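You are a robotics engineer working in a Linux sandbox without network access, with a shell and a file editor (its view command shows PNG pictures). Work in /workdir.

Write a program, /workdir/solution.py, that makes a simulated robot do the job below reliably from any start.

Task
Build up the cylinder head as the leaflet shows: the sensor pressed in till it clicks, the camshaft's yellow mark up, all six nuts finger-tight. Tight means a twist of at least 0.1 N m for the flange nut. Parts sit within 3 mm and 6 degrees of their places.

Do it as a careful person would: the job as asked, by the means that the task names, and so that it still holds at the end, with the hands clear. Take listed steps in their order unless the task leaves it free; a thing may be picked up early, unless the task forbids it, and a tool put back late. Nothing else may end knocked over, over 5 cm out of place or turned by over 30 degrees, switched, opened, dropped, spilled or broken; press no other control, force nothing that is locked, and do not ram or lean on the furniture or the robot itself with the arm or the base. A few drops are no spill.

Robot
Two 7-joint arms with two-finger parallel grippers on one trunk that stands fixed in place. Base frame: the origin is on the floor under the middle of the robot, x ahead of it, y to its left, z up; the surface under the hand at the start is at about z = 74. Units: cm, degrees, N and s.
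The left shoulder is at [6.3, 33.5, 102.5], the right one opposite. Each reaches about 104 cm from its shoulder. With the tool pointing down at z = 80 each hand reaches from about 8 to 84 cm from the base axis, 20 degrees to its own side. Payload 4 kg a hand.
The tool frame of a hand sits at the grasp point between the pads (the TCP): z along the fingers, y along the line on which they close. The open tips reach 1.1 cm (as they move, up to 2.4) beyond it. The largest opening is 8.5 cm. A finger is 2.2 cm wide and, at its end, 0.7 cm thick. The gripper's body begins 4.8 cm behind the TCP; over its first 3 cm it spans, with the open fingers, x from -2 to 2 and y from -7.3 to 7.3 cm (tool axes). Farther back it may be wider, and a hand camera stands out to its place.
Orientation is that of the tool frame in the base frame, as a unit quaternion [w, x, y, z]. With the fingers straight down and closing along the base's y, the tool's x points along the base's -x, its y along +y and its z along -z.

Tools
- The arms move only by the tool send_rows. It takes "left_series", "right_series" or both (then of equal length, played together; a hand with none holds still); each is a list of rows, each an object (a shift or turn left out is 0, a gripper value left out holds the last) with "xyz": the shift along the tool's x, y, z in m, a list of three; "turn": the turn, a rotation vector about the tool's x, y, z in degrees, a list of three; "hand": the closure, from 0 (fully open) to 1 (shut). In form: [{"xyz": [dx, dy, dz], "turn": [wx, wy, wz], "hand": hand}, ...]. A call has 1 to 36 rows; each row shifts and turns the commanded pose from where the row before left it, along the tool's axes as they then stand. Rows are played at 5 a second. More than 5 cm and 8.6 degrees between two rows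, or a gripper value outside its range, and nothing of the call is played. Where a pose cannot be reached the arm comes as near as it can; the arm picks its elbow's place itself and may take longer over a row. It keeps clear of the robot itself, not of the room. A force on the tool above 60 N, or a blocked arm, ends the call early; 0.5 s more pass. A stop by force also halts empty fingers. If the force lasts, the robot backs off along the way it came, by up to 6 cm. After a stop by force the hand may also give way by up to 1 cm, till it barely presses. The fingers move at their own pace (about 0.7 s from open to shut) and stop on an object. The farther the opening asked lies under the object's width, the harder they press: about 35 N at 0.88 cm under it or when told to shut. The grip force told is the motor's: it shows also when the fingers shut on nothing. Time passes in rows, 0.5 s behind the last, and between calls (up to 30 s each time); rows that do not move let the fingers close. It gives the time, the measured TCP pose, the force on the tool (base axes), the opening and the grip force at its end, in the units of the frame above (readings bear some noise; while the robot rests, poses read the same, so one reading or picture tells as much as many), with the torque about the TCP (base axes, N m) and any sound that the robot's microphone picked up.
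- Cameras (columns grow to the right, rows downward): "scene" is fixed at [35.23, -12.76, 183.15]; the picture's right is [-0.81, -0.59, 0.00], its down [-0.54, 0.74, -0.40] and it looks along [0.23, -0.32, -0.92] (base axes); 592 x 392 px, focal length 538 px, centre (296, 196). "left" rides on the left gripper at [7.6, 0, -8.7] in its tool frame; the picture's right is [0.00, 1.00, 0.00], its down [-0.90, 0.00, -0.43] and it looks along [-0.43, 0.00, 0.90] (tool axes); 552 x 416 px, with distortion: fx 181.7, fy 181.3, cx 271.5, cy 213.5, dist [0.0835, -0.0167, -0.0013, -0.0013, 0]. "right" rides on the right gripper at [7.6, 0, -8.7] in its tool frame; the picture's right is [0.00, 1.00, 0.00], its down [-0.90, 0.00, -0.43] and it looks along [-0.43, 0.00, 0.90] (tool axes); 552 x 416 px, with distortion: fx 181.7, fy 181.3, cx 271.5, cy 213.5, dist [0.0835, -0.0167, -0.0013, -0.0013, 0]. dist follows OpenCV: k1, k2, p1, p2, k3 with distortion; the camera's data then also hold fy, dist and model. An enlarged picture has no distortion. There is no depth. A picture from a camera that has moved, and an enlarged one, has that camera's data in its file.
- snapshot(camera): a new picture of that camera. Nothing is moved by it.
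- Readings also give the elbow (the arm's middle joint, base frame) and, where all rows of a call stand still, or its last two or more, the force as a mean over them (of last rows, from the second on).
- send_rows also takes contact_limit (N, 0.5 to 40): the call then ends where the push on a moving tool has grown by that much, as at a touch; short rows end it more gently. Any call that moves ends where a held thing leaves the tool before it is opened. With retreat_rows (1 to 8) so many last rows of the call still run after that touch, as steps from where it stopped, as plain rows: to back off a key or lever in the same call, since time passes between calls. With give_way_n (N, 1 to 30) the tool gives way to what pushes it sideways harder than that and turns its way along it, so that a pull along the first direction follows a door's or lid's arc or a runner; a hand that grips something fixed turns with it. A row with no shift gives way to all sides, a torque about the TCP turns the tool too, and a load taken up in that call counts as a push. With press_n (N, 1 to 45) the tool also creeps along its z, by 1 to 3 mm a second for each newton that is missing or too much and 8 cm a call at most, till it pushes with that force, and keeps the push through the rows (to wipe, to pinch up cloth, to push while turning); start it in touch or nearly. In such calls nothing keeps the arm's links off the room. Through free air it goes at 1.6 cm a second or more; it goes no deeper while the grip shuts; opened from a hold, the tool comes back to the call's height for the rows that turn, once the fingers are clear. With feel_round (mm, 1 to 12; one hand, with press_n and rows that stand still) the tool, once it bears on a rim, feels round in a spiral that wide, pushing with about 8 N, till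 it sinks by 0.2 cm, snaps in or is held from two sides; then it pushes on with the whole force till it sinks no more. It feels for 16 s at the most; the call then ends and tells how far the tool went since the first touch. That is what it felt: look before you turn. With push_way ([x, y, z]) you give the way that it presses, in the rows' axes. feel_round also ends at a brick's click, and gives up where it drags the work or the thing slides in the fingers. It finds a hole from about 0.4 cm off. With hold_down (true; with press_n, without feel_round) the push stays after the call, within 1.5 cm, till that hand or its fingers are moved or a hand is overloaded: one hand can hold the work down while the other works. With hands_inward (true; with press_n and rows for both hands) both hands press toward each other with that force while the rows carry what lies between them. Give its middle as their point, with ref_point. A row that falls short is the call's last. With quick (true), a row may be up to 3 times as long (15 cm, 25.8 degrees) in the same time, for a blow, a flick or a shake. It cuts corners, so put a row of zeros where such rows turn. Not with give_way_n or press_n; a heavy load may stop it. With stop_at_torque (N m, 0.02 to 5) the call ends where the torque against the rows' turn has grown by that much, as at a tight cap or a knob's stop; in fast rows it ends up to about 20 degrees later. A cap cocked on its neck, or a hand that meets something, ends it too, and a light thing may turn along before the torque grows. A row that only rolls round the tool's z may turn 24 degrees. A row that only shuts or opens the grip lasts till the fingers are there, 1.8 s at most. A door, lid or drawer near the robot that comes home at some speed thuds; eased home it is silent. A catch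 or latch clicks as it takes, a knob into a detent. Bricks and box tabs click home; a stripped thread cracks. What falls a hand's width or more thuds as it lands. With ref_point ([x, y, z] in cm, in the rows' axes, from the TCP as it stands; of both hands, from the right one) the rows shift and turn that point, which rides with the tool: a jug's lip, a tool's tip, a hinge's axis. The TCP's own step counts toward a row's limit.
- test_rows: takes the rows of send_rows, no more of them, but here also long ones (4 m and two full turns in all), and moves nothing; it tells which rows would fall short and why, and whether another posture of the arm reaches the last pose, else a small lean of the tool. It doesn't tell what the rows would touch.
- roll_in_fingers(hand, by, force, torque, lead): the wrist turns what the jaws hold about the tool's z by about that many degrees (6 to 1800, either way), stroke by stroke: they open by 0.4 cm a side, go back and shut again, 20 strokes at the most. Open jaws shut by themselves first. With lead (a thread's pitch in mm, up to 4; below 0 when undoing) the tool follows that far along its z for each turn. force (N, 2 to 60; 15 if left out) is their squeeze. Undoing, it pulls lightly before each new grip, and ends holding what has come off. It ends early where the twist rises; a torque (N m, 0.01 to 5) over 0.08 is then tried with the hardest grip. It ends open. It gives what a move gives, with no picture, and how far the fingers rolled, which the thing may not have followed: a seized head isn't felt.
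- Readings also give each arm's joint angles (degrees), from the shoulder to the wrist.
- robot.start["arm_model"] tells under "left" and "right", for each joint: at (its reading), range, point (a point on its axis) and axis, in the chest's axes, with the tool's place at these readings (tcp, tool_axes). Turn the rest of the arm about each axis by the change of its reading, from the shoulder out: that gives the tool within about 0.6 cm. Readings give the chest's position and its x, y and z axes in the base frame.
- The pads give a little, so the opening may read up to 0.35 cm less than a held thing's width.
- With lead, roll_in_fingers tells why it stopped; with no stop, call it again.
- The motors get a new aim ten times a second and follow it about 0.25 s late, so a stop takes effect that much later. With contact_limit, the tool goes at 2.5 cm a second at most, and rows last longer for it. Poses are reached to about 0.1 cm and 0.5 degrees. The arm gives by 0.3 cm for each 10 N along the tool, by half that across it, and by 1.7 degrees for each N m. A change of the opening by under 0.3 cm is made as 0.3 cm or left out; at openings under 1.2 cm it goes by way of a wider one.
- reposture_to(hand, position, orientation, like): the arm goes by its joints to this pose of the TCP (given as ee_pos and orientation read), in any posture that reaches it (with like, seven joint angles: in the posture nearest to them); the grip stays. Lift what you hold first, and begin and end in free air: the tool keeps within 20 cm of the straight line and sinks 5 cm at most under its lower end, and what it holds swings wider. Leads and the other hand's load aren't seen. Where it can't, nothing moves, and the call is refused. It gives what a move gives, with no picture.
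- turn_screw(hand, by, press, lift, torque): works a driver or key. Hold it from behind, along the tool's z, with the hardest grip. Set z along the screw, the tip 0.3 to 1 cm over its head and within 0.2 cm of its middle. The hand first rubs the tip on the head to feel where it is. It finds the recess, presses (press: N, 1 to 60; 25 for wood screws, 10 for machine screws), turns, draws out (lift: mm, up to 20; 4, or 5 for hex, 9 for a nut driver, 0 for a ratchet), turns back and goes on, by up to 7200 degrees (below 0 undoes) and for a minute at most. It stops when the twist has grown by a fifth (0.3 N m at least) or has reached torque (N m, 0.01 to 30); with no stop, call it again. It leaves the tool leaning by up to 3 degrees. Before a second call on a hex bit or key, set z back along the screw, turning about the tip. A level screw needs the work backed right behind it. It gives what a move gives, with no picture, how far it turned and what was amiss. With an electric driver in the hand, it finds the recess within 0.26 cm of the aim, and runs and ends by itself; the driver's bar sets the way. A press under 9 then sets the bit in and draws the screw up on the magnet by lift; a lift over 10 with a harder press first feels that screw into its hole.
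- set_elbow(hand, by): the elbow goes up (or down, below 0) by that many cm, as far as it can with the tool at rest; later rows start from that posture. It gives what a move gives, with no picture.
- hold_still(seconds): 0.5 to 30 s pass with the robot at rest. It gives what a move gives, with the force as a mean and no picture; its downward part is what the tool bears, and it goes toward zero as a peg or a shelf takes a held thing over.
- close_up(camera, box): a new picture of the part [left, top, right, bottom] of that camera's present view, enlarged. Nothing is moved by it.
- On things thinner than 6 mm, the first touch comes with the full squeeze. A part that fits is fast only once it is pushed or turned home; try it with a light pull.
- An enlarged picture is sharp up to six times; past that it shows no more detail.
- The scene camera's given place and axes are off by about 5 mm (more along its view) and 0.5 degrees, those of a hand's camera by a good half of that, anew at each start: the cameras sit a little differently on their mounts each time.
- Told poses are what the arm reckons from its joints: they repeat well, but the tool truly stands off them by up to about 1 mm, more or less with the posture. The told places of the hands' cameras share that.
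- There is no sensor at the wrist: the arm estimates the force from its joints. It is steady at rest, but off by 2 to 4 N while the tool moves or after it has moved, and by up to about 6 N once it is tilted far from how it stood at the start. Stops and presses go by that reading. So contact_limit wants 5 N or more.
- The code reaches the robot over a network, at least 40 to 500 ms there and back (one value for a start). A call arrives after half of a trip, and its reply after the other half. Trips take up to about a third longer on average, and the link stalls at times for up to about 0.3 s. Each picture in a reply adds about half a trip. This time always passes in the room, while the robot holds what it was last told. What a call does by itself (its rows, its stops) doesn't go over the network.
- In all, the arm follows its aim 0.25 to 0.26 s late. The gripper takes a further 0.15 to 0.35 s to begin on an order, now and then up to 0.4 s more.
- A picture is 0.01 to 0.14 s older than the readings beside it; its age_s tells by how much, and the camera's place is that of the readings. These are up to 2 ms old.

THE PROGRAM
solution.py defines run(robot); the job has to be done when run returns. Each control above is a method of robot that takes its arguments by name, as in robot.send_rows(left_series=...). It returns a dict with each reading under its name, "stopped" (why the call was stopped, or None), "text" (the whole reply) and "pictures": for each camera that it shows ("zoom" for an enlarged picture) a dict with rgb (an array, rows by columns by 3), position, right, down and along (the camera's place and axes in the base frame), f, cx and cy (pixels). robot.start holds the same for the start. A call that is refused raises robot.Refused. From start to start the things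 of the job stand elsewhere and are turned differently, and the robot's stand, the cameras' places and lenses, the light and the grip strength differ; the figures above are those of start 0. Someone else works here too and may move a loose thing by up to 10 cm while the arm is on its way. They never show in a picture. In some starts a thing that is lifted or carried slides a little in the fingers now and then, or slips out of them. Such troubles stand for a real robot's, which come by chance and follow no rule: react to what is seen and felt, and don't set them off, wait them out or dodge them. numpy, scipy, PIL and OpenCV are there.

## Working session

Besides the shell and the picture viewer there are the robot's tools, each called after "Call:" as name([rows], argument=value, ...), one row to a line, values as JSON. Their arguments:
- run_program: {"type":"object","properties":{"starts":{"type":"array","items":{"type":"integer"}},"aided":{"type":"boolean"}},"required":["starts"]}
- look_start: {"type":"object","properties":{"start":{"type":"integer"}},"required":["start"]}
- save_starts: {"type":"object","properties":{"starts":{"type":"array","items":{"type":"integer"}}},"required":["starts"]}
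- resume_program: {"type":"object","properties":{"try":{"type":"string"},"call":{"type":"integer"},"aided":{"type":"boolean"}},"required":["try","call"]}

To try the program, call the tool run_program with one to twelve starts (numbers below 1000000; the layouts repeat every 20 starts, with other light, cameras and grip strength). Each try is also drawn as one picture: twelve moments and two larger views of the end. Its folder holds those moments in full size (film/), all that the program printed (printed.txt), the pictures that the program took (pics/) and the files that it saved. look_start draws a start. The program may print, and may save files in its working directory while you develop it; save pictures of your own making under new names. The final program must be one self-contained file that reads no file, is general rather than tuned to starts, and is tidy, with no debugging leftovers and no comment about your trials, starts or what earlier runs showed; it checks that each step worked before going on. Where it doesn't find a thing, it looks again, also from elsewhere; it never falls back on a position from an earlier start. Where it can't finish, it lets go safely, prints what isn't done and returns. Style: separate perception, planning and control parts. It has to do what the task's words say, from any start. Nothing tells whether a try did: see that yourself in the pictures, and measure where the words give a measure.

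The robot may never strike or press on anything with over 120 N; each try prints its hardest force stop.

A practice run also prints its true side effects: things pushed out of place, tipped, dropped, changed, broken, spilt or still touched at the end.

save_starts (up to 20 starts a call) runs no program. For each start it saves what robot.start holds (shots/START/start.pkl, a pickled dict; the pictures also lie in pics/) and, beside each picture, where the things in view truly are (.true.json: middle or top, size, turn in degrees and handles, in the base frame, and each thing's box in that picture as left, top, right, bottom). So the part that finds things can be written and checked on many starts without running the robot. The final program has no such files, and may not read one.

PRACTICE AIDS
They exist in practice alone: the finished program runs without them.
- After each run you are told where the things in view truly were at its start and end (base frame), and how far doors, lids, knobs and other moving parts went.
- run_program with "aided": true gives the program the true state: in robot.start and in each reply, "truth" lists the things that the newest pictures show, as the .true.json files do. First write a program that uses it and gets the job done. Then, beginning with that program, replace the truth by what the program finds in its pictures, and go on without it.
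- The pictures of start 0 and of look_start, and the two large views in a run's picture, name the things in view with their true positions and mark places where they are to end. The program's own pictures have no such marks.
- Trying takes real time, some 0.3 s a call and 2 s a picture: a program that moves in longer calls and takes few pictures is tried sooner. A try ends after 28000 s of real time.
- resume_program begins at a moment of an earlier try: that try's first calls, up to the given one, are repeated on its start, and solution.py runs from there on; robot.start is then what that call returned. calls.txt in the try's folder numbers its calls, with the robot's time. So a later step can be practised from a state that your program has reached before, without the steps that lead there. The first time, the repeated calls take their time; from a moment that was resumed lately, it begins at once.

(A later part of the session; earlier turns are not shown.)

```bash
cd /workdir && cat src/30_reach.py src/33_holds.py
```

```text
# ======================================================================================
# Planning: what the arms can reach
# ======================================================================================

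class Reach:
    """An arm's posture for a pose of its tool, with the elbow straight above the shoulder's line."""

    MOST_BEND = 114
    SWIVEL = 25                 # how far the elbow may truly stand to either side
    MOST_MOMENT = 342           # kg cm, that the shoulder can lift

    def __init__(self, start, side):
        self.payload = 0.0
        chest = pose_of(np.array(start["chest axes"]).T, start["chest position"])
        model = start["arm_model"][side]
        joints, tcp = carry(chest, model["point"]), carry(chest, model["tcp"])
        self.sign = -np.sign(model["axis"][0][2])
        self.shoulder = np.array([*joints[0, :2], joints[1, 2]])
        self.upper, self.lower, self.tool = (
            np.linalg.norm(a - b) for a, b in ((joints[1], joints[3]), (joints[3], joints[5]), (joints[5], tcp)))
        self.longest = self.upper + self.lower - 0.5

    def laden(self, mass):
        reach = copy(self)
        reach.payload = mass
        return reach

    def wrist(self, poses):
        return poses[..., :3, 3] - self.tool * poses[..., :3, 2]

    def swivel(self, pose, elbow):
        """By what angle the elbow stands aside from its highest place."""
        out = self.wrist(pose) - self.shoulder
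        return angle_between(np.cross(out, Z), np.cross(out, elbow - self.shoulder))

    def off_body(self, points):
        """How far the points are from the upright plane between the two shoulders."""
        return np.hypot(points[..., 0] - self.shoulder[0], np.maximum(np.abs(points[..., 1]) - abs(self.shoulder[1]), 0))

    def posture(self, poses):
        """The wrist's distance (more, where the load is too heavy for it), the forearm's direction,
        the wrist's bend in the arm's plane and at worst, and the twist of the last joint."""
        wrist, fingers_way = self.wrist(poses), poses[..., :3, 2]
        distance = np.linalg.norm(wrist - self.shoulder, axis=-1)
        out = unit(wrist - self.shoulder)
        hinge = unit(np.cross(Z, out))
        along = np.clip((self.upper ** 2 - self.lower ** 2 + distance ** 2) / (2 * distance),
                        -self.upper, self.upper)[..., None]
        elbow = self.shoulder + along * out + np.sqrt(self.upper ** 2 - along ** 2) * np.cross(out, hinge)
        forearm = unit(wrist - elbow)
        below = np.cross(hinge, forearm)
        dip = np.arctan2(np.sum(fingers_way * below, -1), np.sum(fingers_way * forearm, -1))
        raised = np.maximum(np.radians(20) - dip, 0)[..., None]
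        bend_axis = np.cross(np.cos(raised) * forearm - np.sin(raised) * below, fingers_way)
        twist = np.arctan2(-np.sum(bend_axis * poses[..., :3, 0], -1), -np.sum(bend_axis * poses[..., :3, 1], -1))
        sideways = np.tan(np.radians(self.SWIVEL)) * np.linalg.norm(np.cross(forearm, out), axis=-1, keepdims=True) * hinge
        bend = np.maximum(*(angle_between(forearm + side, fingers_way) for side in both(sideways)))
        moment = sum(mass * np.linalg.norm((point - self.shoulder)[..., :2], axis=-1)
                     for mass, point in ((1.98, elbow), (1.99, wrist), (1 + self.payload, poses[..., :3, 3])))
        distance = np.maximum(distance, self.longest + (moment - self.MOST_MOMENT) / 3.2)
        return distance, forearm, np.degrees(dip), bend, np.degrees(twist)

    def twist(self, pose):
        return self.posture(pose)[4]

    def strain(self, poses):
        """How awkward each pose is for the arm; infinite where it is out of reach."""
        distance, _, dip, bend, twist = self.posture(poses)
        strain = (np.maximum(distance - self.longest + 2, 0) / 4 + (twist / 170) ** 4
                  + np.maximum(25 - dip, 0) / 30 + np.maximum(bend - self.MOST_BEND + 8, 0) / 16)
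        fine = (distance < self.longest) & (distance > 28) & (dip > 0) & (bend < self.MOST_BEND) & (np.abs(twist) < 148)
        fine &= np.minimum(self.off_body(poses[..., :3, 3]), self.off_body(self.wrist(poses))) > 16
        return np.where(fine, strain, np.inf)

    def leaned_in(self, pose):
        """The pose, leaned about its TCP as little as brings it within reach."""
        for _ in range(40):
            distance, forearm, _, bend, _ = self.posture(pose)
            excess = max(np.degrees((distance - self.longest) / self.tool), (bend - self.MOST_BEND) / 2)
            if excess < 0:
                break
            lean = turn(np.cross(pose[:3, 2], forearm), min(excess + 0.05, 5))
            pose = pose_of(lean[:3, :3] @ pose[:3, :3], pose[:3, 3])
        return pose

    def swing(self, start, goal, start_twist, count=32):
        """Poses on the straight line from start to goal that keep the last joint in its range."""
        axis = np.cross(start[:3, 2], goal[:3, 2])
        lean, goal_twist = angle_between(start[:3, 2], goal[:3, 2]), self.twist(goal)
        start_twist += wrapped(self.twist(start) - start_twist)
        poses = []
        for part in np.linspace(0, 1, count + 1):
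            pose = pose_of(turn(axis, lean * part)[:3, :3] @ start[:3, :3],
                           start[:3, 3] + part * (goal[:3, 3] - start[:3, 3]))
            pose = pose @ turn(Z, start_twist + part * (goal_twist - start_twist) - self.twist(pose))
            poses.append(pose)
        return np.array(poses)

    def parking(self):
        side = np.sign(self.shoulder[1])
        return pointing_down(self.shoulder + [14, 28 * side, 9], 63 * side)

    def viewpoint(self, target, height):
        """A pose from which the camera sees the target, from as nearly above as the arm reaches."""
        out = unit((target - self.shoulder) * [1, 1, 0])
        for back in np.arange(0, 80, 2.0):
            lean = 12 + np.degrees(np.arctan2(back, height)) / 2 + min(back, 12)
            tool = pointing_down((0, 0, 0), heading(out)) @ turn(Y, lean)
            pose = moved(tool, target + height * Z - back * out - carry(tool, CAMERA_MOUNT[:3, 3]))
            if np.linalg.norm(self.wrist(pose) - self.shoulder) < self.longest - 1:
                break
        return pose, back


# ======================================================================================
# Planning: holds, and the transfers that bring a part to its seat
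# ======================================================================================

HOVER = 4.0                 # from how high the tool comes straight down
MOST_LEAN, MOST_TILT = 62, 40
GOOD_GAP, LEAST_GAP = 0.2, -0.08    # between the fingers and what lies under them
REGRASP_COST, MOST_COST = 2.0, 12.0
DEPTHS = np.array([0.34, 0.48, 0.65, 0.9, 1.2, 1.6, 2.0, 2.5])
LEANS = np.union1d(np.arange(0, 360, 15), np.add.outer(range(0, 360, 90), (7.5, 82.5)))
FLIPS = (UPRIGHT, turn(Z, 180))
HAND = join(PALM, WRIST)
HAND_SKIN = HAND.skin(2.0)
GRIPPER_SKIN = join(HAND, fingers(0), fingers(4), fingers(FULL_OPENING)).skin(2.0)


@dataclass(eq=False)
class Seat:
    """A place for a part. It may be let go as much as `drop` above it."""
    kind: Kind
    pose: np.ndarray
    drop: float = 0.0
    entry: float = 0.0      # how far above the seat the part first meets what guides it
    thing: Thing = None     # the part that sits in it
    fast: bool = False      # whether that part has been pressed or screwed home


@dataclass
class Holds:
    """The ways to hold a kind of part: the tool's poses in its frame, the widths and the costs."""
    tools: np.ndarray
    widths: np.ndarray
    costs: np.ndarray


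@dataclass
class Transfer:
    side: str
    thing: Thing
    seat: Seat
    pick: np.ndarray        # the tool's pose where it takes the part
    goal: np.ndarray        # the part's pose where it is let go
    width: float
    cost: float


@dataclass
class Shove:
    side: str
    thing: Thing
    start: np.ndarray       # the tool's pose beside the part
    push: np.ndarray


@lru_cache
def finger_rooms(opening, wider):
    """Ever more room for the fingers on their way from an opening to a wider one.

    Each step is (points that cover a part of them, the margin beside these, the cost of no more room).
    """
    bodies = [fingers(each) for each in np.minimum(np.linspace(opening, opening + wider, 2 + int(wider)), FULL_OPENING)]
    is_tip = np.arange(12) % 6 < 2
    tips, links = join(*(body.only(is_tip) for body in bodies)), join(bodies[0].only(~is_tip), bodies[-1].only(~is_tip))
    corners, tips, links = np.unique(tips.points, axis=0), tips.skin(0.6), links.skin(1.1)
    return ((corners, 0.1, np.inf), (tips, 0.1, np.inf), (links, 0.3, 4.0), (links, 0.6, 2.5), (tips, 0.3, 0.8),
            (tips, 0.7, 0.25), (np.vstack([corners, links[::2]]), 1.2, 0.0))


def pinch_holds(kind, pinch, lean):
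    """The holds on one pair of faces at one lean, as (tool pose in the part's frame, width, cost)."""
    frame = pinch.frame @ turn(Y, lean)
    grid = np.meshgrid(*(np.linspace(-half, half, 1 + int(half / 0.04)) for half in pinch.half))
    face = carry(turn(Y, -lean), np.c_[grid[0].ravel(), np.zeros(grid[0].size), grid[1].ravel()])[:, ::2]
    skin, middle = carry(inverse(frame), kind.skin), carry(inverse(frame), kind.middle)[::2]
    proud = skin[np.abs(skin[:, 1]) > pinch.width / 2 + 0.05]
    downs = np.array([-(rest @ turn(Z, spin) @ frame)[2, :3] for rest, _ in kind.rests for spin in (0, 180)[:kind.turns]])
    downs = downs[(downs[:, 2] > 0.45) & (np.abs(downs[:, 1]) < 0.01)]
    sparse, tip = skin[::1 + len(skin) // 80], fingertip(pinch.width)
    for slide in np.arange(-2.0, 2.1, 0.5):
        beside = np.abs(face[:, 0] - slide) < PAD_HALF_WIDTH - 0.05
        if beside.sum() < 3:
            continue
        deepest = proud[np.abs(proud[:, 0] - slide) < PAD_HALF_WIDTH + 0.1, 2].min(initial=np.inf) - 0.1
        grazing = ((skin @ downs.T).max(0) - 0.09 - slide * downs[:, 0] - PAD_HALF_WIDTH * np.abs(downs[:, 0])) / downs[:, 2]
        for depth in np.union1d(face[beside, 1].min() + DEPTHS, grazing.round(2)):
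            touch = face[beside & (face[:, 1] < depth - 0.05) & (face[:, 1] > depth - PAD_LENGTH)]
            if depth > deepest or len(touch) < 3:
                continue
            inset = np.minimum(PAD_HALF_WIDTH - np.abs(touch[:, 0] - slide), depth - touch[:, 1]).max()
            spread, lever = np.sqrt(12 * touch.var(0).sum()), np.linalg.norm(touch.mean(0) - middle)
            tool = shift(slide, 0, depth - tip)
            if inset < 0.3 or spread < 0.25 or HAND.contains(carry(inverse(tool), sparse), 0.6).any():
                continue
            yield (frame @ tool, round(pinch.width, 1),
                   0.5 / spread + 0.3 / inset + 0.04 * kind.radius * lever + 0.1 * abs(slide) + 0.1 * pinch.width)


def shaft_holds(width=1.9):
    """The holds on the camshaft. The pads only just fit between two cams, which then keep it from swivelling."""
    for x, depth, lean, spin in product(both(5.25), (0.8, 1.2), (-2.5, 0, 2.5), np.arange(0, 360, 3.75)):
        tool = shift(x) @ turn(X, spin) @ turn(Y, lean) @ shift(z=depth - fingertip(width))
        yield tool, width, 0.3 * abs(x - CAMSHAFT.middle[0]) + 0.8 / depth + 0.6 * abs(lean)


@lru_cache
def holds_on(kind):
    """All holds on a kind of part, in pairs: the second of each has the camera on the other side."""
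    found = shaft_holds() if kind is CAMSHAFT else (
        hold for pinch in kind.pinches for lean in LEANS[LEANS < pinch.sweep] for hold in pinch_holds(kind, pinch, lean))
    pairs = [(tool @ flip, width, cost) for tool, width, cost in found for flip in FLIPS]
    return Holds(*map(np.array, zip(*pairs)))


def way_in(tools):
    """The direction from which the fingers slide over a part: from above, as far as the pads allow."""
    across = tools[..., :3, 1]
    return unit(Z - across * across[..., 2:])


def raised(poses, offsets):
    poses = poses.copy()
    poses[..., :3, 3] += offsets
    return poses


def cramping(relief, tools, rooms, drop):
    """For each tool pose the cost of the fingers' tight room, and how far it must be raised."""
    costs, rises = np.full(len(tools), np.inf), np.zeros(len(tools))
    tilted, backed = np.abs(tools[:, 2, 1]) > 0.05, raised(tools, 2 * way_in(tools))
    alive, gaps = np.arange(len(tools)), np.full(len(tools), GOOD_GAP)
    for skin, margin, cost in rooms:
        tops, aside = relief.widened(margin), tilted[alive]
        gaps = np.minimum(gaps, tops.clearance(tools[alive], skin))
        gaps[aside] = np.minimum(gaps[aside], tops.clearance(backed[alive[aside]], skin))
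        alive, gaps = alive[gaps + drop > LEAST_GAP], gaps[gaps + drop > LEAST_GAP]
        rise = np.minimum(GOOD_GAP - gaps, drop)
        total = cost + rise + 2 * (GOOD_GAP - gaps - rise) + 30 * np.maximum(0.05 - gaps - rise, 0)
        better = total < costs[alive]
        costs[alive[better]], rises[alive[better]] = total[better], rise[better]
    return costs, rises


class Planner:
    """Chooses how to take a part and where to put it, for the scene as it is now."""

    def __init__(self, scene, reaches, failures):
        self.scene, self.reaches, self.failures = scene, reaches, failures
        self.relief = scene.relief()
        self.accesses = {}

    def rate(self, tools, widths, place, mass=0.0):
        """For each arm the costs of tool poses at a place, and the poses, raised as far as they must be."""
        lean = np.degrees(np.arccos(np.clip(-tools[..., 2, 2], -1, 1)))
        tilt = np.degrees(np.arcsin(np.minimum(np.abs(tools[..., 2, 1]), 1)))
        costs = 0.6 * (lean / 45) ** 2 + 0.3 * (tilt / 15) ** 2
        fine = (lean < MOST_LEAN) & (tilt < MOST_TILT)
        strains = np.full((len(self.reaches), *fine.shape), np.inf)
        for strain, reach in zip(strains, self.reaches.values()):
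            strain[fine] = np.max([reach.laden(mass).strain(raised(tools[fine], rise * Z)) for rise in (0, 1.5)], 0)
        fine = np.isfinite(strains).any(0)
        drop = getattr(place, "drop", 0.0)
        fine[fine] = self.relief.widened(0.8).clearance(tools[fine], HAND_SKIN) > 0.5 - drop
        near, rises = self.scene.relief_around(place.kind, place.pose), np.zeros(fine.shape)
        for width in np.unique(widths):
            some = fine & (widths == width)
            alike = np.c_[tools[some][:, :3, 2:].reshape(-1, 6), np.abs(tools[some][:, :3, 1])].round(3)
            _, first, index = np.unique(alike, axis=0, return_index=True, return_inverse=True)
            cramp, rise = cramping(near, tools[some][first], finger_rooms(width, place.kind.play), drop)
            costs[some], rises[some] = costs[some] + cramp[index.ravel()], rise[index.ravel()]
        for failed in self.failures:
            costs += 1.5 * ((np.linalg.norm(tools[..., :3, 3] - failed[:3, 3], axis=-1) < 0.8)
                            & (np.einsum("...ij,ij->...", tools[..., :3, :3], failed[:3, :3]) > 2.85))
        return dict(zip(self.reaches, np.where(fine, costs, np.inf) + strains)), raised(tools, rises[..., None] * Z)

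    def ways_at(self, place, holds):
        """For each arm and each hold on a part in a place: the least cost, with the tool's pose."""
        turns = 24 if place.kind is NUT and getattr(place, "entry", 0) else place.kind.turns
        likes = np.array([place.pose @ turn(Z, angle) for angle in np.arange(0, 360, 360 / turns)])
        costs, tools = self.rate(likes[:, None] @ holds.tools, holds.widths, place, place.kind.mass)
        best = {side: (cost.argmin(0), np.arange(len(holds.costs))) for side, cost in costs.items()}
        return {side: (costs[side][index], tools[index]) for side, index in best.items()}

    def access(self, place):
        if place not in self.accesses:
            self.accesses[place] = self.ways_at(place, holds_on(place.kind))
        return self.accesses[place]

    def taking_cost(self, thing):
        return min((holds_on(thing.kind).costs + costs).min() for costs, _ in self.access(thing).values())

    def transfer(self, thing, seat, usual):
        """The cheapest way to bring the thing into the seat with one hold; `usual` is the arm at hand."""
        holds, options = holds_on(thing.kind), []
        for side in self.reaches:
            (taking, picks), (putting, places) = self.access(thing)[side], self.access(seat)[side]
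            total = holds.costs + taking + putting + 0.4 * (side != usual) + 8 * max(GOOD_SUPPORT - thing.support, 0)
            best = total.argmin()
            goal = places[best] @ inverse(picks[best]) @ thing.pose
            options.append(Transfer(side, thing, seat, picks[best], goal, holds.widths[best], total[best]))
        return min(options, key=lambda option: option.cost)

    def free_spots(self, kind, count=6):
        """Flat and roomy places, near the head and the robot, where a part may be set down."""
        heights = self.relief.heights
        points = self.relief.points(np.indices(heights.shape)[::-1].reshape(2, -1).T).reshape(*heights.shape, 3)
        points[..., 2] = heights
        flat = cv2.morphologyEx(heights, cv2.MORPH_GRADIENT, disc(1)) < 0.05
        flat &= (heights < self.scene.level + 1) & (self.scene.inland(points) > 1)
        room = cv2.distanceTransform(np.uint8(flat), cv2.DIST_L2, 5) * self.relief.cell - kind.radius
        far = np.min([np.linalg.norm((points - reach.shoulder)[..., :2], axis=-1) for reach in self.reaches.values()], 0)
        merit = (np.minimum(room, 4) - 0.2 * np.maximum(far - 62, 0)
                 - 0.05 * np.linalg.norm(points - self.scene.head.middle, axis=-1))
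        merit[room < 0.6] = -np.inf
        for _ in range(count):
            best = np.unravel_index(merit.argmax(), merit.shape)
            if np.isfinite(merit[best]):
                yield points[best]
                merit[np.linalg.norm(points - points[best], axis=-1) < 10] = -np.inf

    def stops(self, kind, rests):
        """Places where a part may be set down, to be taken anew."""
        if kind is CAMSHAFT:
            saddles = [Seat(kind, self.scene.head.pose @ shift(z=CAM_AXIS) @ turn(X, roll), entry=4.5)
                       for roll in (-30, -22.5, -15, -7.5, 7.5, 15, 22.5, 30)]
            return saddles + [Seat(kind, rest.pose @ shift(z=REST_AXIS) @ turn(Z, yaw) @ turn(X, roll), entry=2.0)
                              for rest in self.scene.fixtures if rest.kind is REST
                              for yaw in (0, 180) for roll in range(0, 360, 15)]
        return [Seat(kind, kind.laid(rest, yaw, spot), 0.6 * (kind.turns < ANY_TURN)) for spot in self.free_spots(kind)
                for rest, like in rests for yaw in range(0, 360 // like, 30)]

    def onward_costs(self, seats, stops):
        """For each stop, the cost of all the transfers that lead from there to a seat."""
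        putting, taking = (np.array([[self.access(place)[side][0] for side in self.reaches] for place in places])
                           for places in ((*seats, *stops), [Thing(stop.kind, stop.pose) for stop in stops]))
        onward = np.r_[np.zeros(len(seats)), np.full(len(stops), np.inf)]
        for _ in range(8):
            rest_of_way = holds_on(seats[0].kind).costs + (putting + onward[:, None, None]).min(0)
            onward[len(seats):] = REGRASP_COST + (taking + rest_of_way).min((1, 2))
        return onward[len(seats):]

    def next_transfer(self, things, seats, usual):
        """The transfer that best begins to bring one of the things into one of the seats, or None."""
        if not things:
            return None
        kind = seats[0].kind
        best = min((self.transfer(thing, seat, usual) for thing in things for seat in seats), key=lambda way: way.cost)
        for rests, good_enough in ((kind.rests[:1], 5.5), (kind.rests, 9.0)):
            if best.cost < good_enough:
                break
            stops = self.stops(kind, rests)
            for stop, onward in zip(stops, self.onward_costs(seats, stops)):
                for thing in things:
                    way = self.transfer(thing, stop, usual)
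                    way.cost += onward
                    best = min(best, way, key=lambda way: way.cost)
        return best if np.isfinite(best.cost) else None

    def shove(self, thing):
        """How to push a part that cannot be taken to where it can; None if there is no way."""
        kind, skin = thing.kind, thing.skin
        near, options = self.scene.relief_around(kind, thing.pose), [(np.inf, None)]
        tools = np.array([turn(Z, bearing) @ turn(Y, 180 - lean) @ turn(Z, roll) @ shift(z=-fingertip(0))
                          for lean in (0, 6, 12, 20, 30) for bearing in range(0, 360, 20 if lean else 360) for roll in range(0, 360, 20)])
        tips = finger_rooms(0.0, 0.0)[1][0] @ tools[:, :3, :3].transpose(0, 2, 1) + tools[:, None, :3, 3]
        lifts = skin[:, 2].min() + 0.3 - tips[..., 2].min(1)
        low = tips[..., 2] + lifts[:, None] < skin[:, 2].max() + 0.2
        for way, length in product(lifted(polygon(18, 1.0), 0, 2), (2.5, 5.0, 9.0)):
            steps = np.outer(np.linspace(0, 1, 2 + int(length)), length * way)
            landing = Thing(kind, moved(thing.pose, steps[-1]))
            gaps = near.clearance(raised(np.array([thing.pose] * len(steps)), steps), kind.skin)
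            if gaps.min() < -0.15 or self.scene.inland(landing.middle) < 3:
                continue
            landing.pose = moved(landing.pose, -gaps[-1] * Z)
            taking = self.taking_cost(landing)
            if taking + 0.2 * length < min(cost for cost, _ in options):
                offsets = skin - thing.middle
                behind = (np.where(low, tips @ way, -np.inf).max(1) + 0.4
                          - (offsets @ way)[np.abs(offsets @ np.cross(Z, way)) < 1.8].min())
                starts = raised(tools, thing.middle * [1, 1, 0] + np.outer(lifts, Z) - np.outer(behind, way))
                along = np.array([raised(starts, step) for step in (*steps[::2], steps[-1] + 0.4 * way)])
                for side, costs in self.rate(along, 0.0, thing)[0].items():
                    options.append((costs.max(0).min() + taking + 0.2 * length,
                                    Shove(side, thing, starts[costs.max(0).argmin()], (length + 0.4) * way)))
        return min(options, key=lambda option: option[0])[1]

    def haul(self, shaft, width=2.4):
        """How to swing the camshaft, held by one end, over the bench to where it can be lifted; or None."""
        near, options = self.scene.relief_around(CAMSHAFT, shaft.pose), [(np.inf, None)]
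        for (held, other_end), angle in product(((-10.5, 11.0), (10.5, -13.6)), np.outer((5, 8, 12, 18, 26), (1, -1)).flat):
            pivot = shift(*carry(shaft.pose, other_end * X))
            motions = np.array([pivot @ turn(Z, part * angle) @ inverse(pivot) for part in np.linspace(0, 1, 5)])
            landing = Thing(CAMSHAFT, motions[-1] @ shaft.pose)
            if (near.clearance(motions[1:] @ shaft.pose, CAMSHAFT.skin).min() < -0.45
                    or self.scene.inland(carry(landing.pose, 1.3 * held * X)) < 1):
                continue
            tools = np.array([shaft.pose @ shift(held) @ turn(X, spin) @ turn(Y, lean) @ shift(z=0.7 - fingertip(width)) @ flip
                              for spin in np.arange(0, 360, 7.5) for lean in (-10, 0, 10) for flip in FLIPS])
            for side, costs in self.rate(motions[:, None] @ tools, width, shaft)[0].items():
                cost = costs.max(0).min() + self.taking_cost(landing) + 0.05 * abs(angle)
                options.append((cost, Transfer(side, shaft, None, tools[costs.max(0).argmin()], landing.pose, width, cost)))
        return min(options, key=lambda option: option[0])[1]

    def resting_place(self, side, load, width, seats):
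        """The best seat, or else the best stop, for a part that is held as it is: (seat, goal), or None."""
        held, best = Holds(inverse(load.pose)[None], np.array([round(width, 1)]), np.zeros(1)), (np.inf, None)
        for handicap, rests in ((0, None), (3, load.kind.rests[:1]), (6, load.kind.rests)):
            if best[0] > handicap:
                for place in self.stops(load.kind, rests) if rests else seats:
                    (cost,), (tool,) = self.ways_at(place, held)[side]
                    best = min(best, (cost + handicap, (place, tool @ load.pose)), key=lambda way: way[0])
        return best[1]

    def upright_tool(self, thing, depth, width, yaws):
        """The arm and the tool's pose that best bring the fingertips, straight from above, so far up the thing."""
        point, options = carry(thing.pose, depth * Z), []
        for side, reach in self.reaches.items():
            tools = np.array([reach.leaned_in(pointing_down(point + (fingertip(width) + HOVER) * Z, yaw)) for yaw in yaws])
            tools[:, :3, 3] = point - fingertip(width) * tools[:, :3, 2]
            costs = self.rate(tools, width, thing)[0][side] + angle_between(tools[:, :3, 2], -Z)
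            options.append((costs.min(), side, tools[costs.argmin()]))
        cost, side, tool = min(options, key=lambda option: option[0])
        return (side, tool) if np.isfinite(cost) else None

    def widest_opening(self, transfer):
        """How far the fingers may stand open as they come down on the part."""
        kind = transfer.thing.kind
        near = self.scene.relief_around(kind, transfer.thing.pose)
        for play in (kind.play + 1.3, kind.play + 0.6):
            if cramping(near, transfer.pick[None], finger_rooms(transfer.width, play), 0)[0][0] < 1.5:
                return min(transfer.width + play, FULL_OPENING)
        return transfer.width + kind.play
```

```bash
cd /workdir && cat src/35_routes.py src/40_arm.py; cat hook.py stub.py seg.sh build.sh ed.py
```

```text
# ======================================================================================
# Planning: the ways between poses, and where to look from
# ======================================================================================

def arched(heights):
    """The lowest arch over the heights: it rises and falls but once, without dents."""
    index = np.arange(len(heights))
    first, last, here = index[:, None, None], index[:, None], index
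    share = (here - first) / np.maximum(last - first, 1)
    chords = heights[first] * (1 - share) + heights[last] * share
    return np.where((first <= here) & (here <= last), chords, 0).max((0, 1))


def route(reach, relief, skin, start, goal, twist):
    """Three legs from start to goal: straight up, across above the tops, and straight down."""
    line = reach.swing(start, goal, twist)
    rises = np.zeros(len(line))
    for _ in range(4):
        poses = np.array([reach.leaned_in(pose) for pose in raised(line, rises[:, None] * Z)])
        lack = 2.0 - relief.widened(1.6).clearance(poses, skin)
        if lack.max() < 0.3:
            break
        rises = arched(rises + np.maximum(lack, 0))
    return [start, poses[0]], poses, [poses[-1], reach.leaned_in(goal)]


def paced(poses, stride=4.7, sweep=8.2):
    """Poses along the same way, a row apart, with a gentle start and end."""
    steps = np.array([step_between(a, b) for a, b in zip(poses, poses[1:])])
    lengths = np.maximum(np.linalg.norm(steps[:, :3], axis=1) / stride,
                         np.linalg.norm(steps[:, 3:], axis=1) / sweep) + 1e-9
    marks = np.r_[0, np.cumsum(lengths)]
    speeds = np.ones(int(np.ceil(marks[-1] + 1)) if marks[-1] > 0.5 else 1)
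    speeds[[0, -1]] = 0.5
    result = []
    for mark in np.cumsum(speeds) / speeds.sum() * marks[-1]:
        index = min(np.searchsorted(marks, mark, "right") - 1, len(steps) - 1)
        result.append(poses[index] @ nudge(steps[index] * (mark - marks[index]) / lengths[index]))
    return result


def lookout(reach, scene, thing, near, shunned=()):
    """The tool's pose, not far from `near`, from which the camera best sees the thing; or None."""
    target, nearest = thing.middle, 17 + 1.1 * thing.kind.radius
    slopes = [(0, 0), *((slant, yaw) for slant in (18, 30, 48) for yaw in range(0, 360, 30))]
    sights = np.array([turn(Z, yaw) @ turn(Y, 180 - slant) for slant, yaw in slopes])
    points = thing.skin[np.linspace(0, len(thing.kind.skin) - 1, 30, dtype=int)]
    screen, costs, poses = scene.screen(but=thing), [], []
    for sight, (slant, _) in zip(sights, slopes):
        enter, leave = screen.crossings(points, unit(target - nearest * sight[:3, 2] - points), 0.1)
        hidden = np.mean(np.any((leave > enter) & (enter > 0), 1))
        again = sum(angle_between(sight[:3, 2], target - eye) < 25 for eye in shunned)
        for further in (0, 8, 20):
            for roll in range(0, 360, 30):
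                poses.append(moved(sight, target) @ turn(Z, roll) @ shift(z=-nearest - further)
                             @ turn(Y, 15) @ shift(*-CAMERA_MOUNT[:3, 3]))
                costs.append(5 * hidden + ((slant - 26) / 30) ** 2 + further / 12 + 2 * again)
    poses = np.array(poses)
    costs += reach.strain(poses) + np.linalg.norm(poses[:, :3, 3] - near[:3, 3], axis=1) / 40
    costs += (3 - np.einsum("nij,ij->n", poses[:, :3, :3], near[:3, :3])) / 5
    order = np.argsort(costs)[:min(200, np.isfinite(costs).sum())]
    clear = scene.relief().widened(1.6).clearance(poses[order], GRIPPER_SKIN) > 1.5
    return poses[order[clear][0]] if clear.any() else None


# ======================================================================================
# Control: the arms
# ======================================================================================

TOUCH = 6.0                 # the force that counts as a touch


class Trouble(Exception):
    """A step did not go as planned."""


def closure(opening):
    return float(np.clip(1 - opening / FULL_OPENING, 0, 1))


class Arm:
    """One arm with its gripper and its camera."""

    MOST_ROWS = 36

    def __init__(self, robot, side):
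        self.robot, self.side = robot, side
        self.load = None        # the part that it holds, posed in the tool's frame
        self.sounds = []
        self.bare_reach = Reach(robot.start, side)
        self.offset = np.zeros(3)       # how far the tool truly stands off its readings
        self.note(robot.start)
        self.lens = robot.start["pictures"][side]
        self.told_mount = self.mount = inverse(self.pose) @ camera_pose(self.lens)

    @property
    def reach(self):
        return self.bare_reach.laden(self.load.kind.mass if self.load else 0.0)

    def note(self, reply):
        """Takes over the readings of a reply."""
        self.reply = reply
        w, x, y, z = self.read("orientation")
        self.pose = pose_of(Rotation.from_quat([x, y, z, w]).as_matrix(), self.offset + self.read("ee_pos"))
        self.opening = float(np.clip(self.read("width"), 0, FULL_OPENING))
        self.twist = self.reach.sign * self.read("joint angles")[6]
        self.sounds += [reply["heard"]] if reply.get("heard") else []
        if self.opening < 0.5:
            self.load = None

    def read(self, name):
        return self.reply[f"{self.side}_{name}"]

    def call(self, control, **arguments):
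        """Works one of the robot's controls. It tells why that was cut short or refused, or None."""
        try:
            self.note(control(**arguments))
        except self.robot.Refused as refusal:
            return str(refusal)
        return self.reply["stopped"]

    def send(self, rows, **options):
        return self.call(self.robot.send_rows, **{f"{self.side}_series": rows}, **options)

    def follow(self, poses, opening=None, **options):
        """Takes the tool through the poses, one row for each. It tells why it stopped, or None."""
        steps = [step_between(a, b) for a, b in zip([self.pose, *poses], poses)]
        rows = [{"xyz": (step[:3] / 100).tolist(), "turn": step[3:].tolist()} for step in steps] + [{}]
        if opening is not None:
            rows[0]["hand"] = closure(opening)
        for first in range(0, len(rows), self.MOST_ROWS):
            stop = self.send(rows[first:first + self.MOST_ROWS], **options)
            if stop:
                return stop
        return None

    def move(self, *poses):
        return self.follow(paced([self.pose, *map(self.reach.leaned_in, poses)]))

    def feel(self, *poses, stride=0.5):
        """Moves slowly through the poses until the tool touches something."""
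        self.follow(paced([self.pose, *map(self.reach.leaned_in, poses)], stride, 2.0), contact_limit=TOUCH)

    def push_down(self, force, **options):
        """Presses straight down on what the tool touches."""
        self.send([{}] * 8, press_n=force, push_way=(-self.pose[2, :3]).tolist(), **options)

    def roll(self, by, lead, torque):
        """Turns what lies between the fingers, stroke by stroke. It tells why that stopped, or None."""
        return self.call(self.robot.roll_in_fingers, hand=self.side, by=by, lead=lead, torque=torque)

    def raise_elbow(self):
        """Brings the elbow back up where it has wandered far to one side."""
        if self.reach.swivel(self.pose, self.read("elbow")) > self.reach.SWIVEL + 5:
            self.call(self.robot.set_elbow, hand=self.side, by=25)

    @property
    def winding(self):
        """How far the upper arm is turned about itself."""
        return abs(self.read("joint angles")[2])

    def unwind(self):
        """Turns the first and the third joint back against each other, which an upright upper arm allows."""
        first, second, third, *others = self.read("joint angles")
        self.call(self.robot.reposture_to, hand=self.side, position=self.read("ee_pos"),
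                  orientation=self.read("orientation"), like=[first - third, second, 0.0, *others])

    def grip(self, opening):
        self.send([{"hand": closure(opening)}])

    def close_up(self, target, scale):
        """A picture of the target with about so many pixels for each cm, as far as the camera can."""
        lens, size = self.lens, np.array(self.lens["rgb"].shape[1::-1])
        local = carry(inverse(self.pose @ self.mount), target)
        local[2] = max(local[2], 0.5 * np.linalg.norm(local))
        matrix = np.array([[lens["f"], 0, lens["cx"]], [0, lens["fy"], lens["cy"]], [0, 0, 1]])
        pixel = cv2.projectPoints(local[None], np.zeros(3), np.zeros(3), matrix, np.array(lens["dist"]))[0].ravel()
        half = size / 2 / np.clip(scale * local[2] / lens["f"], 1.15, 6)
        pixel = np.clip(pixel, half, size - half)
        box = [int(value) for value in (*(pixel - half), *(pixel + half))]
        picture = self.robot.close_up(camera=self.side, box=box)["pictures"]["zoom"]
        self.pose = moved(camera_pose(picture) @ inverse(self.told_mount), self.offset)
        return picture

    def view(self, target, scale):
        picture = self.close_up(target, scale)
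        return View(picture, self.pose @ self.mount, join(fingers(self.opening), PALM).at(self.pose))

    def correct(self, view, error):
        """Takes into account that the arm's last view shows all things that far off their places."""
        self.offset -= error
        self.pose, view.pose, view.screen = moved(self.pose, -error), moved(view.pose, -error), view.screen.at(shift(*-error))

    def calibrate(self):
        """Finds out how the camera sits on the tool, from the open fingers."""
        if self.mount is self.told_mount:
            mount = true_mount(self.close_up(carry(self.pose, -0.5 * Z), 33), self.told_mount)
            self.mount = self.mount if mount is None else mount
"""dev: logging hooks round lib (log.txt, views.pkl in the run folder)"""
import os
os.environ['OMP_NUM_THREADS']=os.environ['OPENBLAS_NUM_THREADS']='1'
import sys,time,pickle,traceback,inspect
import numpy as np, lib
from lib import *
cv2.setNumThreads(1)
np.set_printoptions(suppress=True,linewidth=200)
S=dict(n=0,t=0,f=None,truth=None)
LOG=open('log.txt','w',buffering=1); os.makedirs('views',exist_ok=True)
def say(*a): print(f"[{S['n']:4d} {S['t']:6.1f}]",*a,file=LOG)
def H(p):
    sc=S['f'] and S['f'].scene
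    return (carry(inverse(sc.head.pose),p) if sc else np.asarray(p)).round(2).tolist()
def R(x): return np.round(x,2).tolist()
def lean(T): return round(float(angle_between(T[:3,2],-Z)))
def nm(k): return k.name.split()[-1]
def TH(t): return f"{nm(t.kind)}{H(t.middle)} up{np.round(t.pose[2,:3],2).tolist()} s{t.support:.2f}"
class Proxy:
    def __init__(s,r): s.r=r; s.start=r.start; s.Refused=r.Refused
    def __getattr__(s,name):
        def call(**kw):
            r=getattr(s.r,name)(**kw); S['n']+=1; S['t']=r.get('t',S['t']); S['truth']=r.get('truth')
            ex={k:v for k,v in r.items() if not k.startswith(('left_','right_','chest','left joints','right joints','stopped')) and k not in('text','t','pictures','truth')}
            if name not in('close_up','snapshot'):
                h=kw.get('hand') or ('left' if 'left_series' in kw else 'right'); opt={k:v for k,v in kw.items() if 'series' not in k}
                JT.append((h,r[h+'_ee_pos'],r[h+'_orientation'],r[h+'_joint angles'],r[h+'_elbow'])); ex.pop('stops so far',0); opt.pop('push_way',0)
                if (opt and 'contact_limit' not in opt) or ex or r.get('stopped') or VERB: say('   .',name[:9],h[0],len(kw.get(h+'_series',[])),opt or '',H(r[h+'_ee_pos']),'F',r[h+'_ft_force'],'w',r[h+'_width'],(r.get('stopped') or '')[:60],ex or '')
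            return r
        return call
VERB=False; JT=[]
def wrap(obj,name,after=None,before=None):
    if not hasattr(obj,name): return
    f=getattr(obj,name)
    def g(*a,**k):
        if before: before(*a,**k)
        try: r=f(*a,**k)
        except Trouble as e:
            if not getattr(e,'said',0): say('TROUBLE',name,e); e.said=1
            raise
        if after: after(r,*a,**k)
        return r
    setattr(obj,name,g)
def things(L): return [(t.kind.name,t.pose.copy(),t.support) for t in L]
def keep(v,a,*_,**__):
    sc=S['f'].scene; fr=[x.function for x in inspect.stack()[2:9] if x.function!='g']
    pickle.dump(dict(n=S['n'],png=cv2.imencode('.png',v.rgb)[1],tag=fr,side=a.side,pose=a.pose,mount=a.mount,w=a.opening,f=v.focal,c=v.centre+.5,load=a.load and things([a.load])[0],truth=S['truth'],
        scene=sc and dict(head=sc.head.pose,fixtures=things(sc.fixtures),loose=things(sc.loose),fitted=things(sc.fitted),bench=sc.bench,clutter=[c.corners for c in sc.clutter])),open(f"views/{S['n']:04d}.pkl",'wb'))
wrap(Arm,'view',keep)
wrap(Fitter,'__init__',lambda r,f,*a:S.update(f=f))
def surveyed(r,f):
    from collections import Counter
    say('SURVEY',R(f.scene.head.pose[:3,3]),round(heading(f.scene.head.pose[:3,0]),2),dict(Counter(nm(t.kind) for t in f.scene.things())),'clutter',[H(c.points.mean(0)) for c in f.scene.clutter],'cal',[a.mount is not a.told_mount for a in f.arms.values()],'cpu',round(time.process_time()))
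    sc=f.scene; pickle.dump(dict(head=sc.head.pose,fixtures=things(sc.fixtures),loose=things(sc.loose),fitted=[],bench=sc.bench,clutter=[c.corners for c in sc.clutter]),open('scene.pkl','wb'))
wrap(Fitter,'take',lambda r,f,t:say('  held w',R(f.arm.opening),'F',f.arm.read('ft_force'),'M',f.arm.read('ft_torque')),
     lambda f,t:say('TAKE',t.side[0],TH(t.thing),'cost',R(t.cost),'w',t.width,'lean',lean(t.pick),lean(t.goal@inverse(t.thing.pose)@t.pick),'hold',R((inverse(t.pick)@t.thing.pose)[:3,3]),'->',H(t.goal[:3,3])))
def tr_near(p,kind):
    L=[t for t in S['truth'] or [] if t['name']==kind.name and 'centre' in t]
    return min(L,key=lambda t:np.linalg.norm(t['centre']-p)) if L else None
def held(r,v,tool,load):
    t,slid=r; b=t.kind.body.points; c=carry(t.pose,(b.min(0)+b.max(0))/2); T=tr_near(carry(tool,c),t.kind); ex=''
    if T is not None:
        d=carry(inverse(tool),T['centre'])-c
        if np.linalg.norm(d)<3: ex=f"true-fit {R(d)} tilt {T['tilt']}"
    say('  inhand',"SLID" if slid else '','s',R(t.support),R(np.r_[t.middle-load.middle,step_between(np.eye(4),t.pose@inverse(load.pose))[3:]]),ex)
wrap(lib,'held_pose',held)
wrap(lib,'lying_pose',lambda r,v,sc,t:say('  lying',None if r is None else R(np.r_[sc.head.pose[:3,:3].T@(carry(r,t.kind.middle)-t.middle),step_between(t.pose,r)[3:]]),'s',R(S['fit'].support),S['fit'].samples))
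wrap(lib,'fit_edges',lambda r,*a,**k:S.update(fit=r))
wrap(lib,'head_near',lambda r,v,sc,p,*a:say('  head s',R(r.support),r.samples,R(step_between(moved(sc.head.pose,p-sc.head.pose[:3,3]),r.pose@inverse(sc.head.pose)@moved(sc.head.pose,p-sc.head.pose[:3,3])))))
wrap(Arm,'correct',lambda r,a,v,e:say('  offset',a.side[0],R(S['f'].scene.head.pose[:3,:3].T@a.offset)))
wrap(lib,'seated_pose',lambda r,v,sc,t,*a:say('  seated s',R(r.support),R(np.r_[sc.head.pose[:3,:3].T@(r.middle-t.middle),step_between(t.pose,r.pose)[3:]])))
wrap(Fitter,'lower',lambda r,f,p,g:say('  lower',r,f.arm.load and R(np.r_[f.scene.head.pose[:3,:3].T@((f.arm.pose@f.arm.load.pose)[:3,3]-g[:3,3])])))
wrap(Fitter,'put',lambda r,f,p,g,s:say('  PUT',nm(r.kind),'seat' if r in s else 'stop',H(r.pose[:3,3])))
wrap(Fitter,'sweep',lambda r,f,p:say('  swept',H(p)[:2],len(r[1])))
def searched(r,f,seats,*a):
    if not a: surveyed(r,f)
    else: say('  searched',len(r),'lacks',f.scene.lacks(seats),[TH(t) for t in f.scene.loose if np.linalg.norm((t.middle-a[0])[:2])<10])
wrap(Fitter,'search',searched)
wrap(Scene,'observe',lambda r,sc,v,k,t=None:t and say('  looked',TH(t),'=>',[TH(x) for x in sc.loose if np.linalg.norm(x.middle-t.middle)<3]))
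wrap(Fitter,'shove',lambda r,f,s:say('  shoved',TH(s.thing)),lambda f,s:say('SHOVE',s.side[0],TH(s.thing),'from',H(s.start[:3,3]),'lean',lean(s.start),R(f.scene.head.pose[:3,:3].T@s.push)))
wrap(Fitter,'haul',lambda r,f,t:say('  hauled',TH(t.thing),'F',f.arm.read('ft_force')),lambda f,t:say('HAUL',t.side[0],TH(t.thing),'cost',R(t.cost),'at',H(t.pick[:3,3]),'lean',lean(t.pick),'->',H(t.goal[:3,3])))
for n in('grasp','cross','travel','choose','survey','build','press','screw_down','secure','inspect','look_at','come_down_on','place_for_load'): wrap(Fitter,n)
wrap(Fitter,'back_off',lambda r,f:say('  backed off',H(f.arm.pose[:3,3]),'load',bool(f.arm.load)))
def main(robot,fn=None):
    t=time.time(); pickle.dump(robot.start,open('start.pkl','wb'))
    try: (fn or lib.run)(Proxy(robot))
    except Exception as e: say(traceback.format_exc()); print('EXC',repr(e))
    pickle.dump(JT,open('joints.pkl','wb'))
    say('END real',round(time.time()-t),'cpu',round(time.process_time()))
def resumed(robot,run,n):
    """a Fitter with the state that the run had at its last view before call n"""
    import dv,os,types
    L=[e for e in dv.views(run) if e['n']<=n+1]; d=dv.rundir(run)
    st=pickle.load(open(d+'/start.pkl' if os.path.exists(d+'/start.pkl') else f"/workdir/shots/{int(d.split('start')[-1])}/start.pkl",'rb'))
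    now=robot.start; robot.start=st; f=Fitter(robot); S['n']=n
    for side,a in f.arms.items():
        a.note(now); m=[e['mount'] for e in L if e['side']==side]
        if m: a.mount=m[-1]
    e=L[-1]; f.arm=f.arms[e['side']]; f.scene=dv.scene_of(e['scene']); f.arm.load=e['load'] and dv.thing(e['load'])
    return f
def truth(name,near=None):
    L=[t for t in S['truth'] or [] if name in t['name']]
    return [{k:t[k] for k in('centre','yaw','tilt','foot_top_z')} for t in L if near is None or np.linalg.norm(np.subtract(t['centre'],near))<4]
import sys; sys.path.insert(0,'/workdir'); import hook
def run(robot): hook.main(robot)
#!/bin/bash
# seg.sh run from to [cols]
awk -v a=$2 -v b=$3 '{n=substr($0,2,4)+0; if(n>=a&&n<=b)print}' runs/$1/log.txt | cut -c1-${4:-200} | head -${5:-60}
#!/bin/bash
cd /workdir && cat src/*.py > lib.py && python3 -c "import lib" && [ "$1" = sol ] && cp lib.py solution.py
exit 0
def sub(f,a,b):
    f='/workdir/src/'+f if '/' not in f else f
    s=open(f).read(); assert s.count(a)==1,(f,a,s.count(a)); open(f,'w').write(s.replace(a,b))
def cut(f,a,b,new):
    f='/workdir/src/'+f if '/' not in f else f
    s=open(f).read(); i=s.index(a); j=s.index(b,i+1) if b else len(s); open(f,'w').write(s[:i]+new+s[j:])
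```

```bash
cd /workdir && cat dv.py c5.py c11.py c12.py | cut -c1-220; sed -n '/^class Relief/,$p' src/10_models.py | head -90
```

```text
"""dev helpers on top of lib"""
import json,glob,pickle,time,sys
from lib import *
from PIL import Image
from mont import mont
def pic(f):
    c=json.load(open(f[:-4]+'.json')); c['rgb']=np.array(Image.open(f).convert('RGB')); return c
def told(c):
    U,_,V=np.linalg.svd(np.array([c['right'],c['down'],c['along']]).T); return pose_of(U@V,c['position'])
def vw(run,n,e=np.zeros(6),screen=None):
    c=pic(glob.glob(f'/workdir/runs/{run}*/pics/{n:03d}_*.png')[0]); return View(c,told(c)@nudge(e),screen)
eR=np.array([-0.015,-0.072,-0.407,-0.026,0.172,0.167])
H3=moved(turn(Z,-89.95),[65.99,1.565,74.0])
def over(v,bodies,s=1,screens=(),gamma=.7,r=.7):
    im=cv2.resize((255*(v.rgb/255.)**gamma).astype(np.uint8),None,fx=s,fy=s,interpolation=cv2.INTER_CUBIC)
    for b in bodies:
        sh=visible_outline(v,b,(v.screen,*screens))
        if not sh.any(): continue
        _,px,n=outline_in(v,b.outline[sh]); d=v.edge_distance(*px.T,n)
        for u,k in zip(px,d): cv2.circle(im,tuple((((u+.5)*s-.5)*16).astype(int)),int(16*r),(0,255,0) if k<=1.5 else (255,0,255),-1,cv2.LINE_AA,4)
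    return im
def crop(im,c,r): 
    c=np.int32(c); return np.pad(im,((r,r),(r,r),(0,0)))[c[1]:c[1]+2*r,c[0]:c[0]+2*r]
LOGS={3:'014_start3',**{s:f'015_start{s}' for s in (20,36,26,32,37,38,27)}}
def logof(s): return pickle.load(open(f'/workdir/runs/{LOGS[s]}/log.pkl','rb'))
def lv(e,mount=None,screen=True):
    m=e['mount'] if mount is None else mount
    return View(dict(rgb=e['rgb'],f=e['f'],cx=e['c'][0],cy=e['c'][1]),e['pose']@m,join(fingers(e['w']),PALM).at(e['pose']) if screen else None)

def pe(e): return dict(rgb=e['rgb'],f=e['f'],cx=e['c'][0],cy=e['c'][1])
KINDS={k.name:k for k in (*SMALL_KINDS,CAMSHAFT,HEAD,LEAFLET,*WOODEN_KINDS)}
def rundir(r): return sorted(glob.glob(f'/workdir/runs/{r}'))[0]
def views(r,lo=0,hi=9999):
    import os
    if os.path.isdir(rundir(r)+'/views'): return [dict(pickle.load(open(f,'rb')),dir=rundir(r)) for f in sorted(glob.glob(rundir(r)+'/views/*.pkl')) if lo<=int(f[-8:-4])<=hi]
    f=open(rundir(r)+'/views.pkl','rb'); out=[]
    try:
        while 1: e=pickle.load(f); e['dir']=rundir(r); out.append(e)
    except EOFError: return out
from functools import lru_cache
@lru_cache
def picmap(d):
    ns=[int(l.split()[0]) for l in open(d+'/calls.txt') if 'close_up' in l or 'snapshot' in l]
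    fs=sorted([f for f in glob.glob(d+'/pics/*.png') if '/000_' not in f],key=lambda f:int(f.split('/')[-1].split('_')[0]))
    return dict(zip(ns,fs))
def V(e):
    e=dict(e)
    e['rgb']=cv2.imdecode(e['png'],1) if 'png' in e else np.array(Image.open(picmap(e['dir'])[e['n']]).convert('RGB'))
    return lv(e)
def thing(t): return Thing(KINDS[t[0]],t[1],t[2])
def scene_of(d):
    sc=Scene(Thing(HEAD,d['head'])); sc.fixtures+=[thing(t) for t in d['fixtures'][1:]]; sc.loose=[thing(t) for t in d['loose']]; sc.fitted=[thing(t) for t in d['fitted']]
    sc.bench=d['bench']; sc.clutter=[prism('dark',c[0,:4,:2],74,98) for c in d['clutter']]; sc.lay_ground(); return sc
from dv import *
import lib
np.set_printoptions(suppress=True,precision=2,linewidth=200)
run=sys.argv[1]; L=views(run); sc0=pickle.load(open(rundir(run)+'/scene.pkl','rb'))
kinds={'c':(CAMSHAFT,),'s':SMALL_KINDS}[sys.argv[2]]
def wrap(o,n,f):
    g=getattr(o,n)
    def h(*a,**k): r=g(*a,**k); f(r,*a); return r
    setattr(o,n,h)
HH=lambda p:carry(inverse(sc.head.pose),p).round(1).tolist()
TH=lambda t:t and f"{t.kind.name[-6:]}{HH(t.middle)} up{t.pose[2,:3].round(2).tolist()} yaw{heading(sc.head.pose[:3,:3].T@t.pose[:3,0]):.0f} s{t.support:.2f}/{t.samples}"
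wrap(Scene,'recognise',lambda r,s,v,g,k,p:print(' recognise',len(p),p.mean(0).round(),'->',TH(r),r and s.shows(v,r)))
if len(sys.argv)>4:
    wrap(Scene,'settle',lambda r,*a:print('    settle',TH(r)))
    wrap(lib,'stands_out',lambda r,*a:print('    stands',r))
    wrap(lib,'match_colours',lambda r,v,g,b,p,*a:len(p)==5 and print('   match',round(r[0][0],1),HH(r[0][1][:3,3])))
ims=[]
for n in map(int,sys.argv[3].split(',')):
    e=[e for e in L if e['n']==n][0]; v=V(e); sc=scene_of(sc0); sc.loose=[t for t in sc.loose if t.kind is CAMSHAFT and kinds is SMALL_KINDS]
    g=sc.gains(v,sc.things()); print('view',n); sc.observe(v,kinds)
    ims+=[over(v,[t.body for t in sc.loose],1,[HEAD.body.at(sc.head.pose)]),np.dstack([np.uint8(g[UNKNOWN]*80)]*2+[np.uint8(~g.any(0))*120])]
while len(ims)%4: ims.append(ims[0]*0)
Image.fromarray(np.vstack([np.hstack(ims[i:i+4]) for i in range(0,len(ims),4)])).save('v/m.png')
from dv import *
run=sys.argv[1]; ims=[]
for n in map(int,sys.argv[2:]):
    e=views(run,n,n)[0]; v=V(e); sc=scene_of(e['scene']); B=[t.body for t in sc.things() if t.kind not in(HEAD,LEAFLET)]
    if e['load']: B.append(thing(e['load']).body.at(e['pose']))
    im=over(v,B,1,[HEAD.body.at(sc.head.pose)],r=.5); cv2.putText(im,str(n),(5,20),0,.7,(255,255,0),2); ims.append(im)
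while len(ims)%3: ims.append(ims[0]*0)
Image.fromarray(np.vstack([np.hstack(ims[i:i+3]) for i in range(0,len(ims),3)])).save('v/m.png')
import re,glob,ast
for f in sorted(glob.glob('runs/02[06]_*/log.txt')):
    kind=None; r=f.split('/')[1][:3]+'/'+f.split('start')[1][:2]
    for l in open(f):
        m=re.search(r'TAKE . (\w+)\[.* w ([\d.]+) lean (\d+) (\d+)',l)
        if m: kind=m.groups()
        m=re.search(r'inhand (SLID)? ?s ([\d.]+) (\[.*?\]) ?(?:true-fit (\[.*?\]) tilt (\d+))?',l)
        if m:
            d=ast.literal_eval(m[3]); t=m[4] and ast.literal_eval(m[4])
            if m[1] or (t and max(abs(t[0]),abs(t[2]))>.17) or float(m[2])<.6: print(r,l[1:5],*kind,m[1] or '-',m[2],[d[i] for i in(0,2,4)],t,m[5])
        m=re.search(r'lower (\w+) (\[.*\])',l)
        if m and (m[1]=='False' or ast.literal_eval(m[2])[2]>.15): print(r,l[1:5],*kind,'LOWER',m[1],m[2])
        m=re.search(r'lying (\[.*\]) s ([\d.]+)',l)
        if m and (max(map(abs,ast.literal_eval(m[1])[:2]))>.2 or float(m[2])<.6): print(r,l[1:5],*kind,'LYING',ast.literal_eval(m[1])[:2],m[2])
class Relief:
    """The heights of the tops of things, on a level grid whose corner is the frame."""

    def __init__(self, frame, cell, heights):
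        self.frame, self.cell, self.heights = frame, cell, heights
        self.to_cells = np.float32(inverse(frame)[:2] / cell)
        self.widenings = {}

    def cells(self, points):
        return np.float32(points) @ self.to_cells[:, :3].T + self.to_cells[:, 3]

    def points(self, cells):
        return carry(self.frame, lifted(np.multiply(cells, self.cell), 0, 2))

    def raised_by(self, *bodies):
        heights = self.heights.copy()
        for body in bodies:
            cells = self.cells(body.corners)
            lows = np.maximum(np.int32(cells.min(1)), 0)
            highs = np.minimum(np.int32(cells.max(1)) + 2, heights.shape[::-1])
            for index in np.flatnonzero(np.all(highs > lows, 1)):
                area = tuple(slice(low, high) for low, high in zip(lows[index], highs[index]))[::-1]
                starts = self.points(np.mgrid[area][::-1].reshape(2, -1).T) * [1, 1, 0]
                enter, leave = body.only([index]).crossings(starts, [Z], -0.03)
                tops = np.where(leave > enter, leave - 0.03, 0).reshape(heights[area].shape)
                heights[area] = np.maximum(heights[area], tops)
        return Relief(self.frame, self.cell, heights)

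    def hollowed(self, body):
        """The relief without what reaches up into the body from below."""
        covered = Relief(self.frame, self.cell, 0 * self.heights).raised_by(body).heights > 0
        return Relief(self.frame, self.cell, np.minimum(
            self.heights, np.where(covered, body.points[:, 2].min(), np.inf), dtype=np.float32))

    def around(self, point, half):
        """The square part that reaches that far from the point."""
        corner, size = np.round(self.cells(point) - half / self.cell), int(2 * half / self.cell)
        heights = cv2.warpAffine(self.heights, np.c_[np.eye(2), -corner], (size, size),
                                 flags=cv2.INTER_NEAREST, borderMode=cv2.BORDER_REPLICATE)
        return Relief(self.frame @ shift(*corner * self.cell), self.cell, heights)

    def coarser(self, factor):
        heights = cv2.dilate(self.heights, np.ones((factor | 1,) * 2, np.uint8))
        return Relief(self.frame, self.cell * factor, heights[::factor, ::factor].copy())

    def widened(self, margin):
        if margin not in self.widenings:
            change = cv2.dilate if margin > 0 else cv2.erode
            self.widenings[margin] = Relief(self.frame, self.cell, change(self.heights, disc(abs(margin) / self.cell)))
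        return self.widenings[margin]

    def clearance(self, poses, points):
        """For each pose, how far the lowest of the points that it carries stays above the tops."""
        points = np.float32(np.c_[points, np.ones(len(points))].T)
        least = [np.zeros(0)]
        for start in range(0, len(poses), 200):
            some = np.float32(poses[start:start + 200])
            columns, rows = ((axis @ some) @ points for axis in self.to_cells)
            tops = cv2.remap(self.heights, columns, rows, cv2.INTER_NEAREST, borderMode=cv2.BORDER_REPLICATE)
            least.append((some[:, 2] @ points - tops).min(1))
        return np.concatenate(least)


def disc(radius):
    size = 2 * int(round(radius)) + 1
    return cv2.getStructuringElement(cv2.MORPH_ELLIPSE, (size, size))
```

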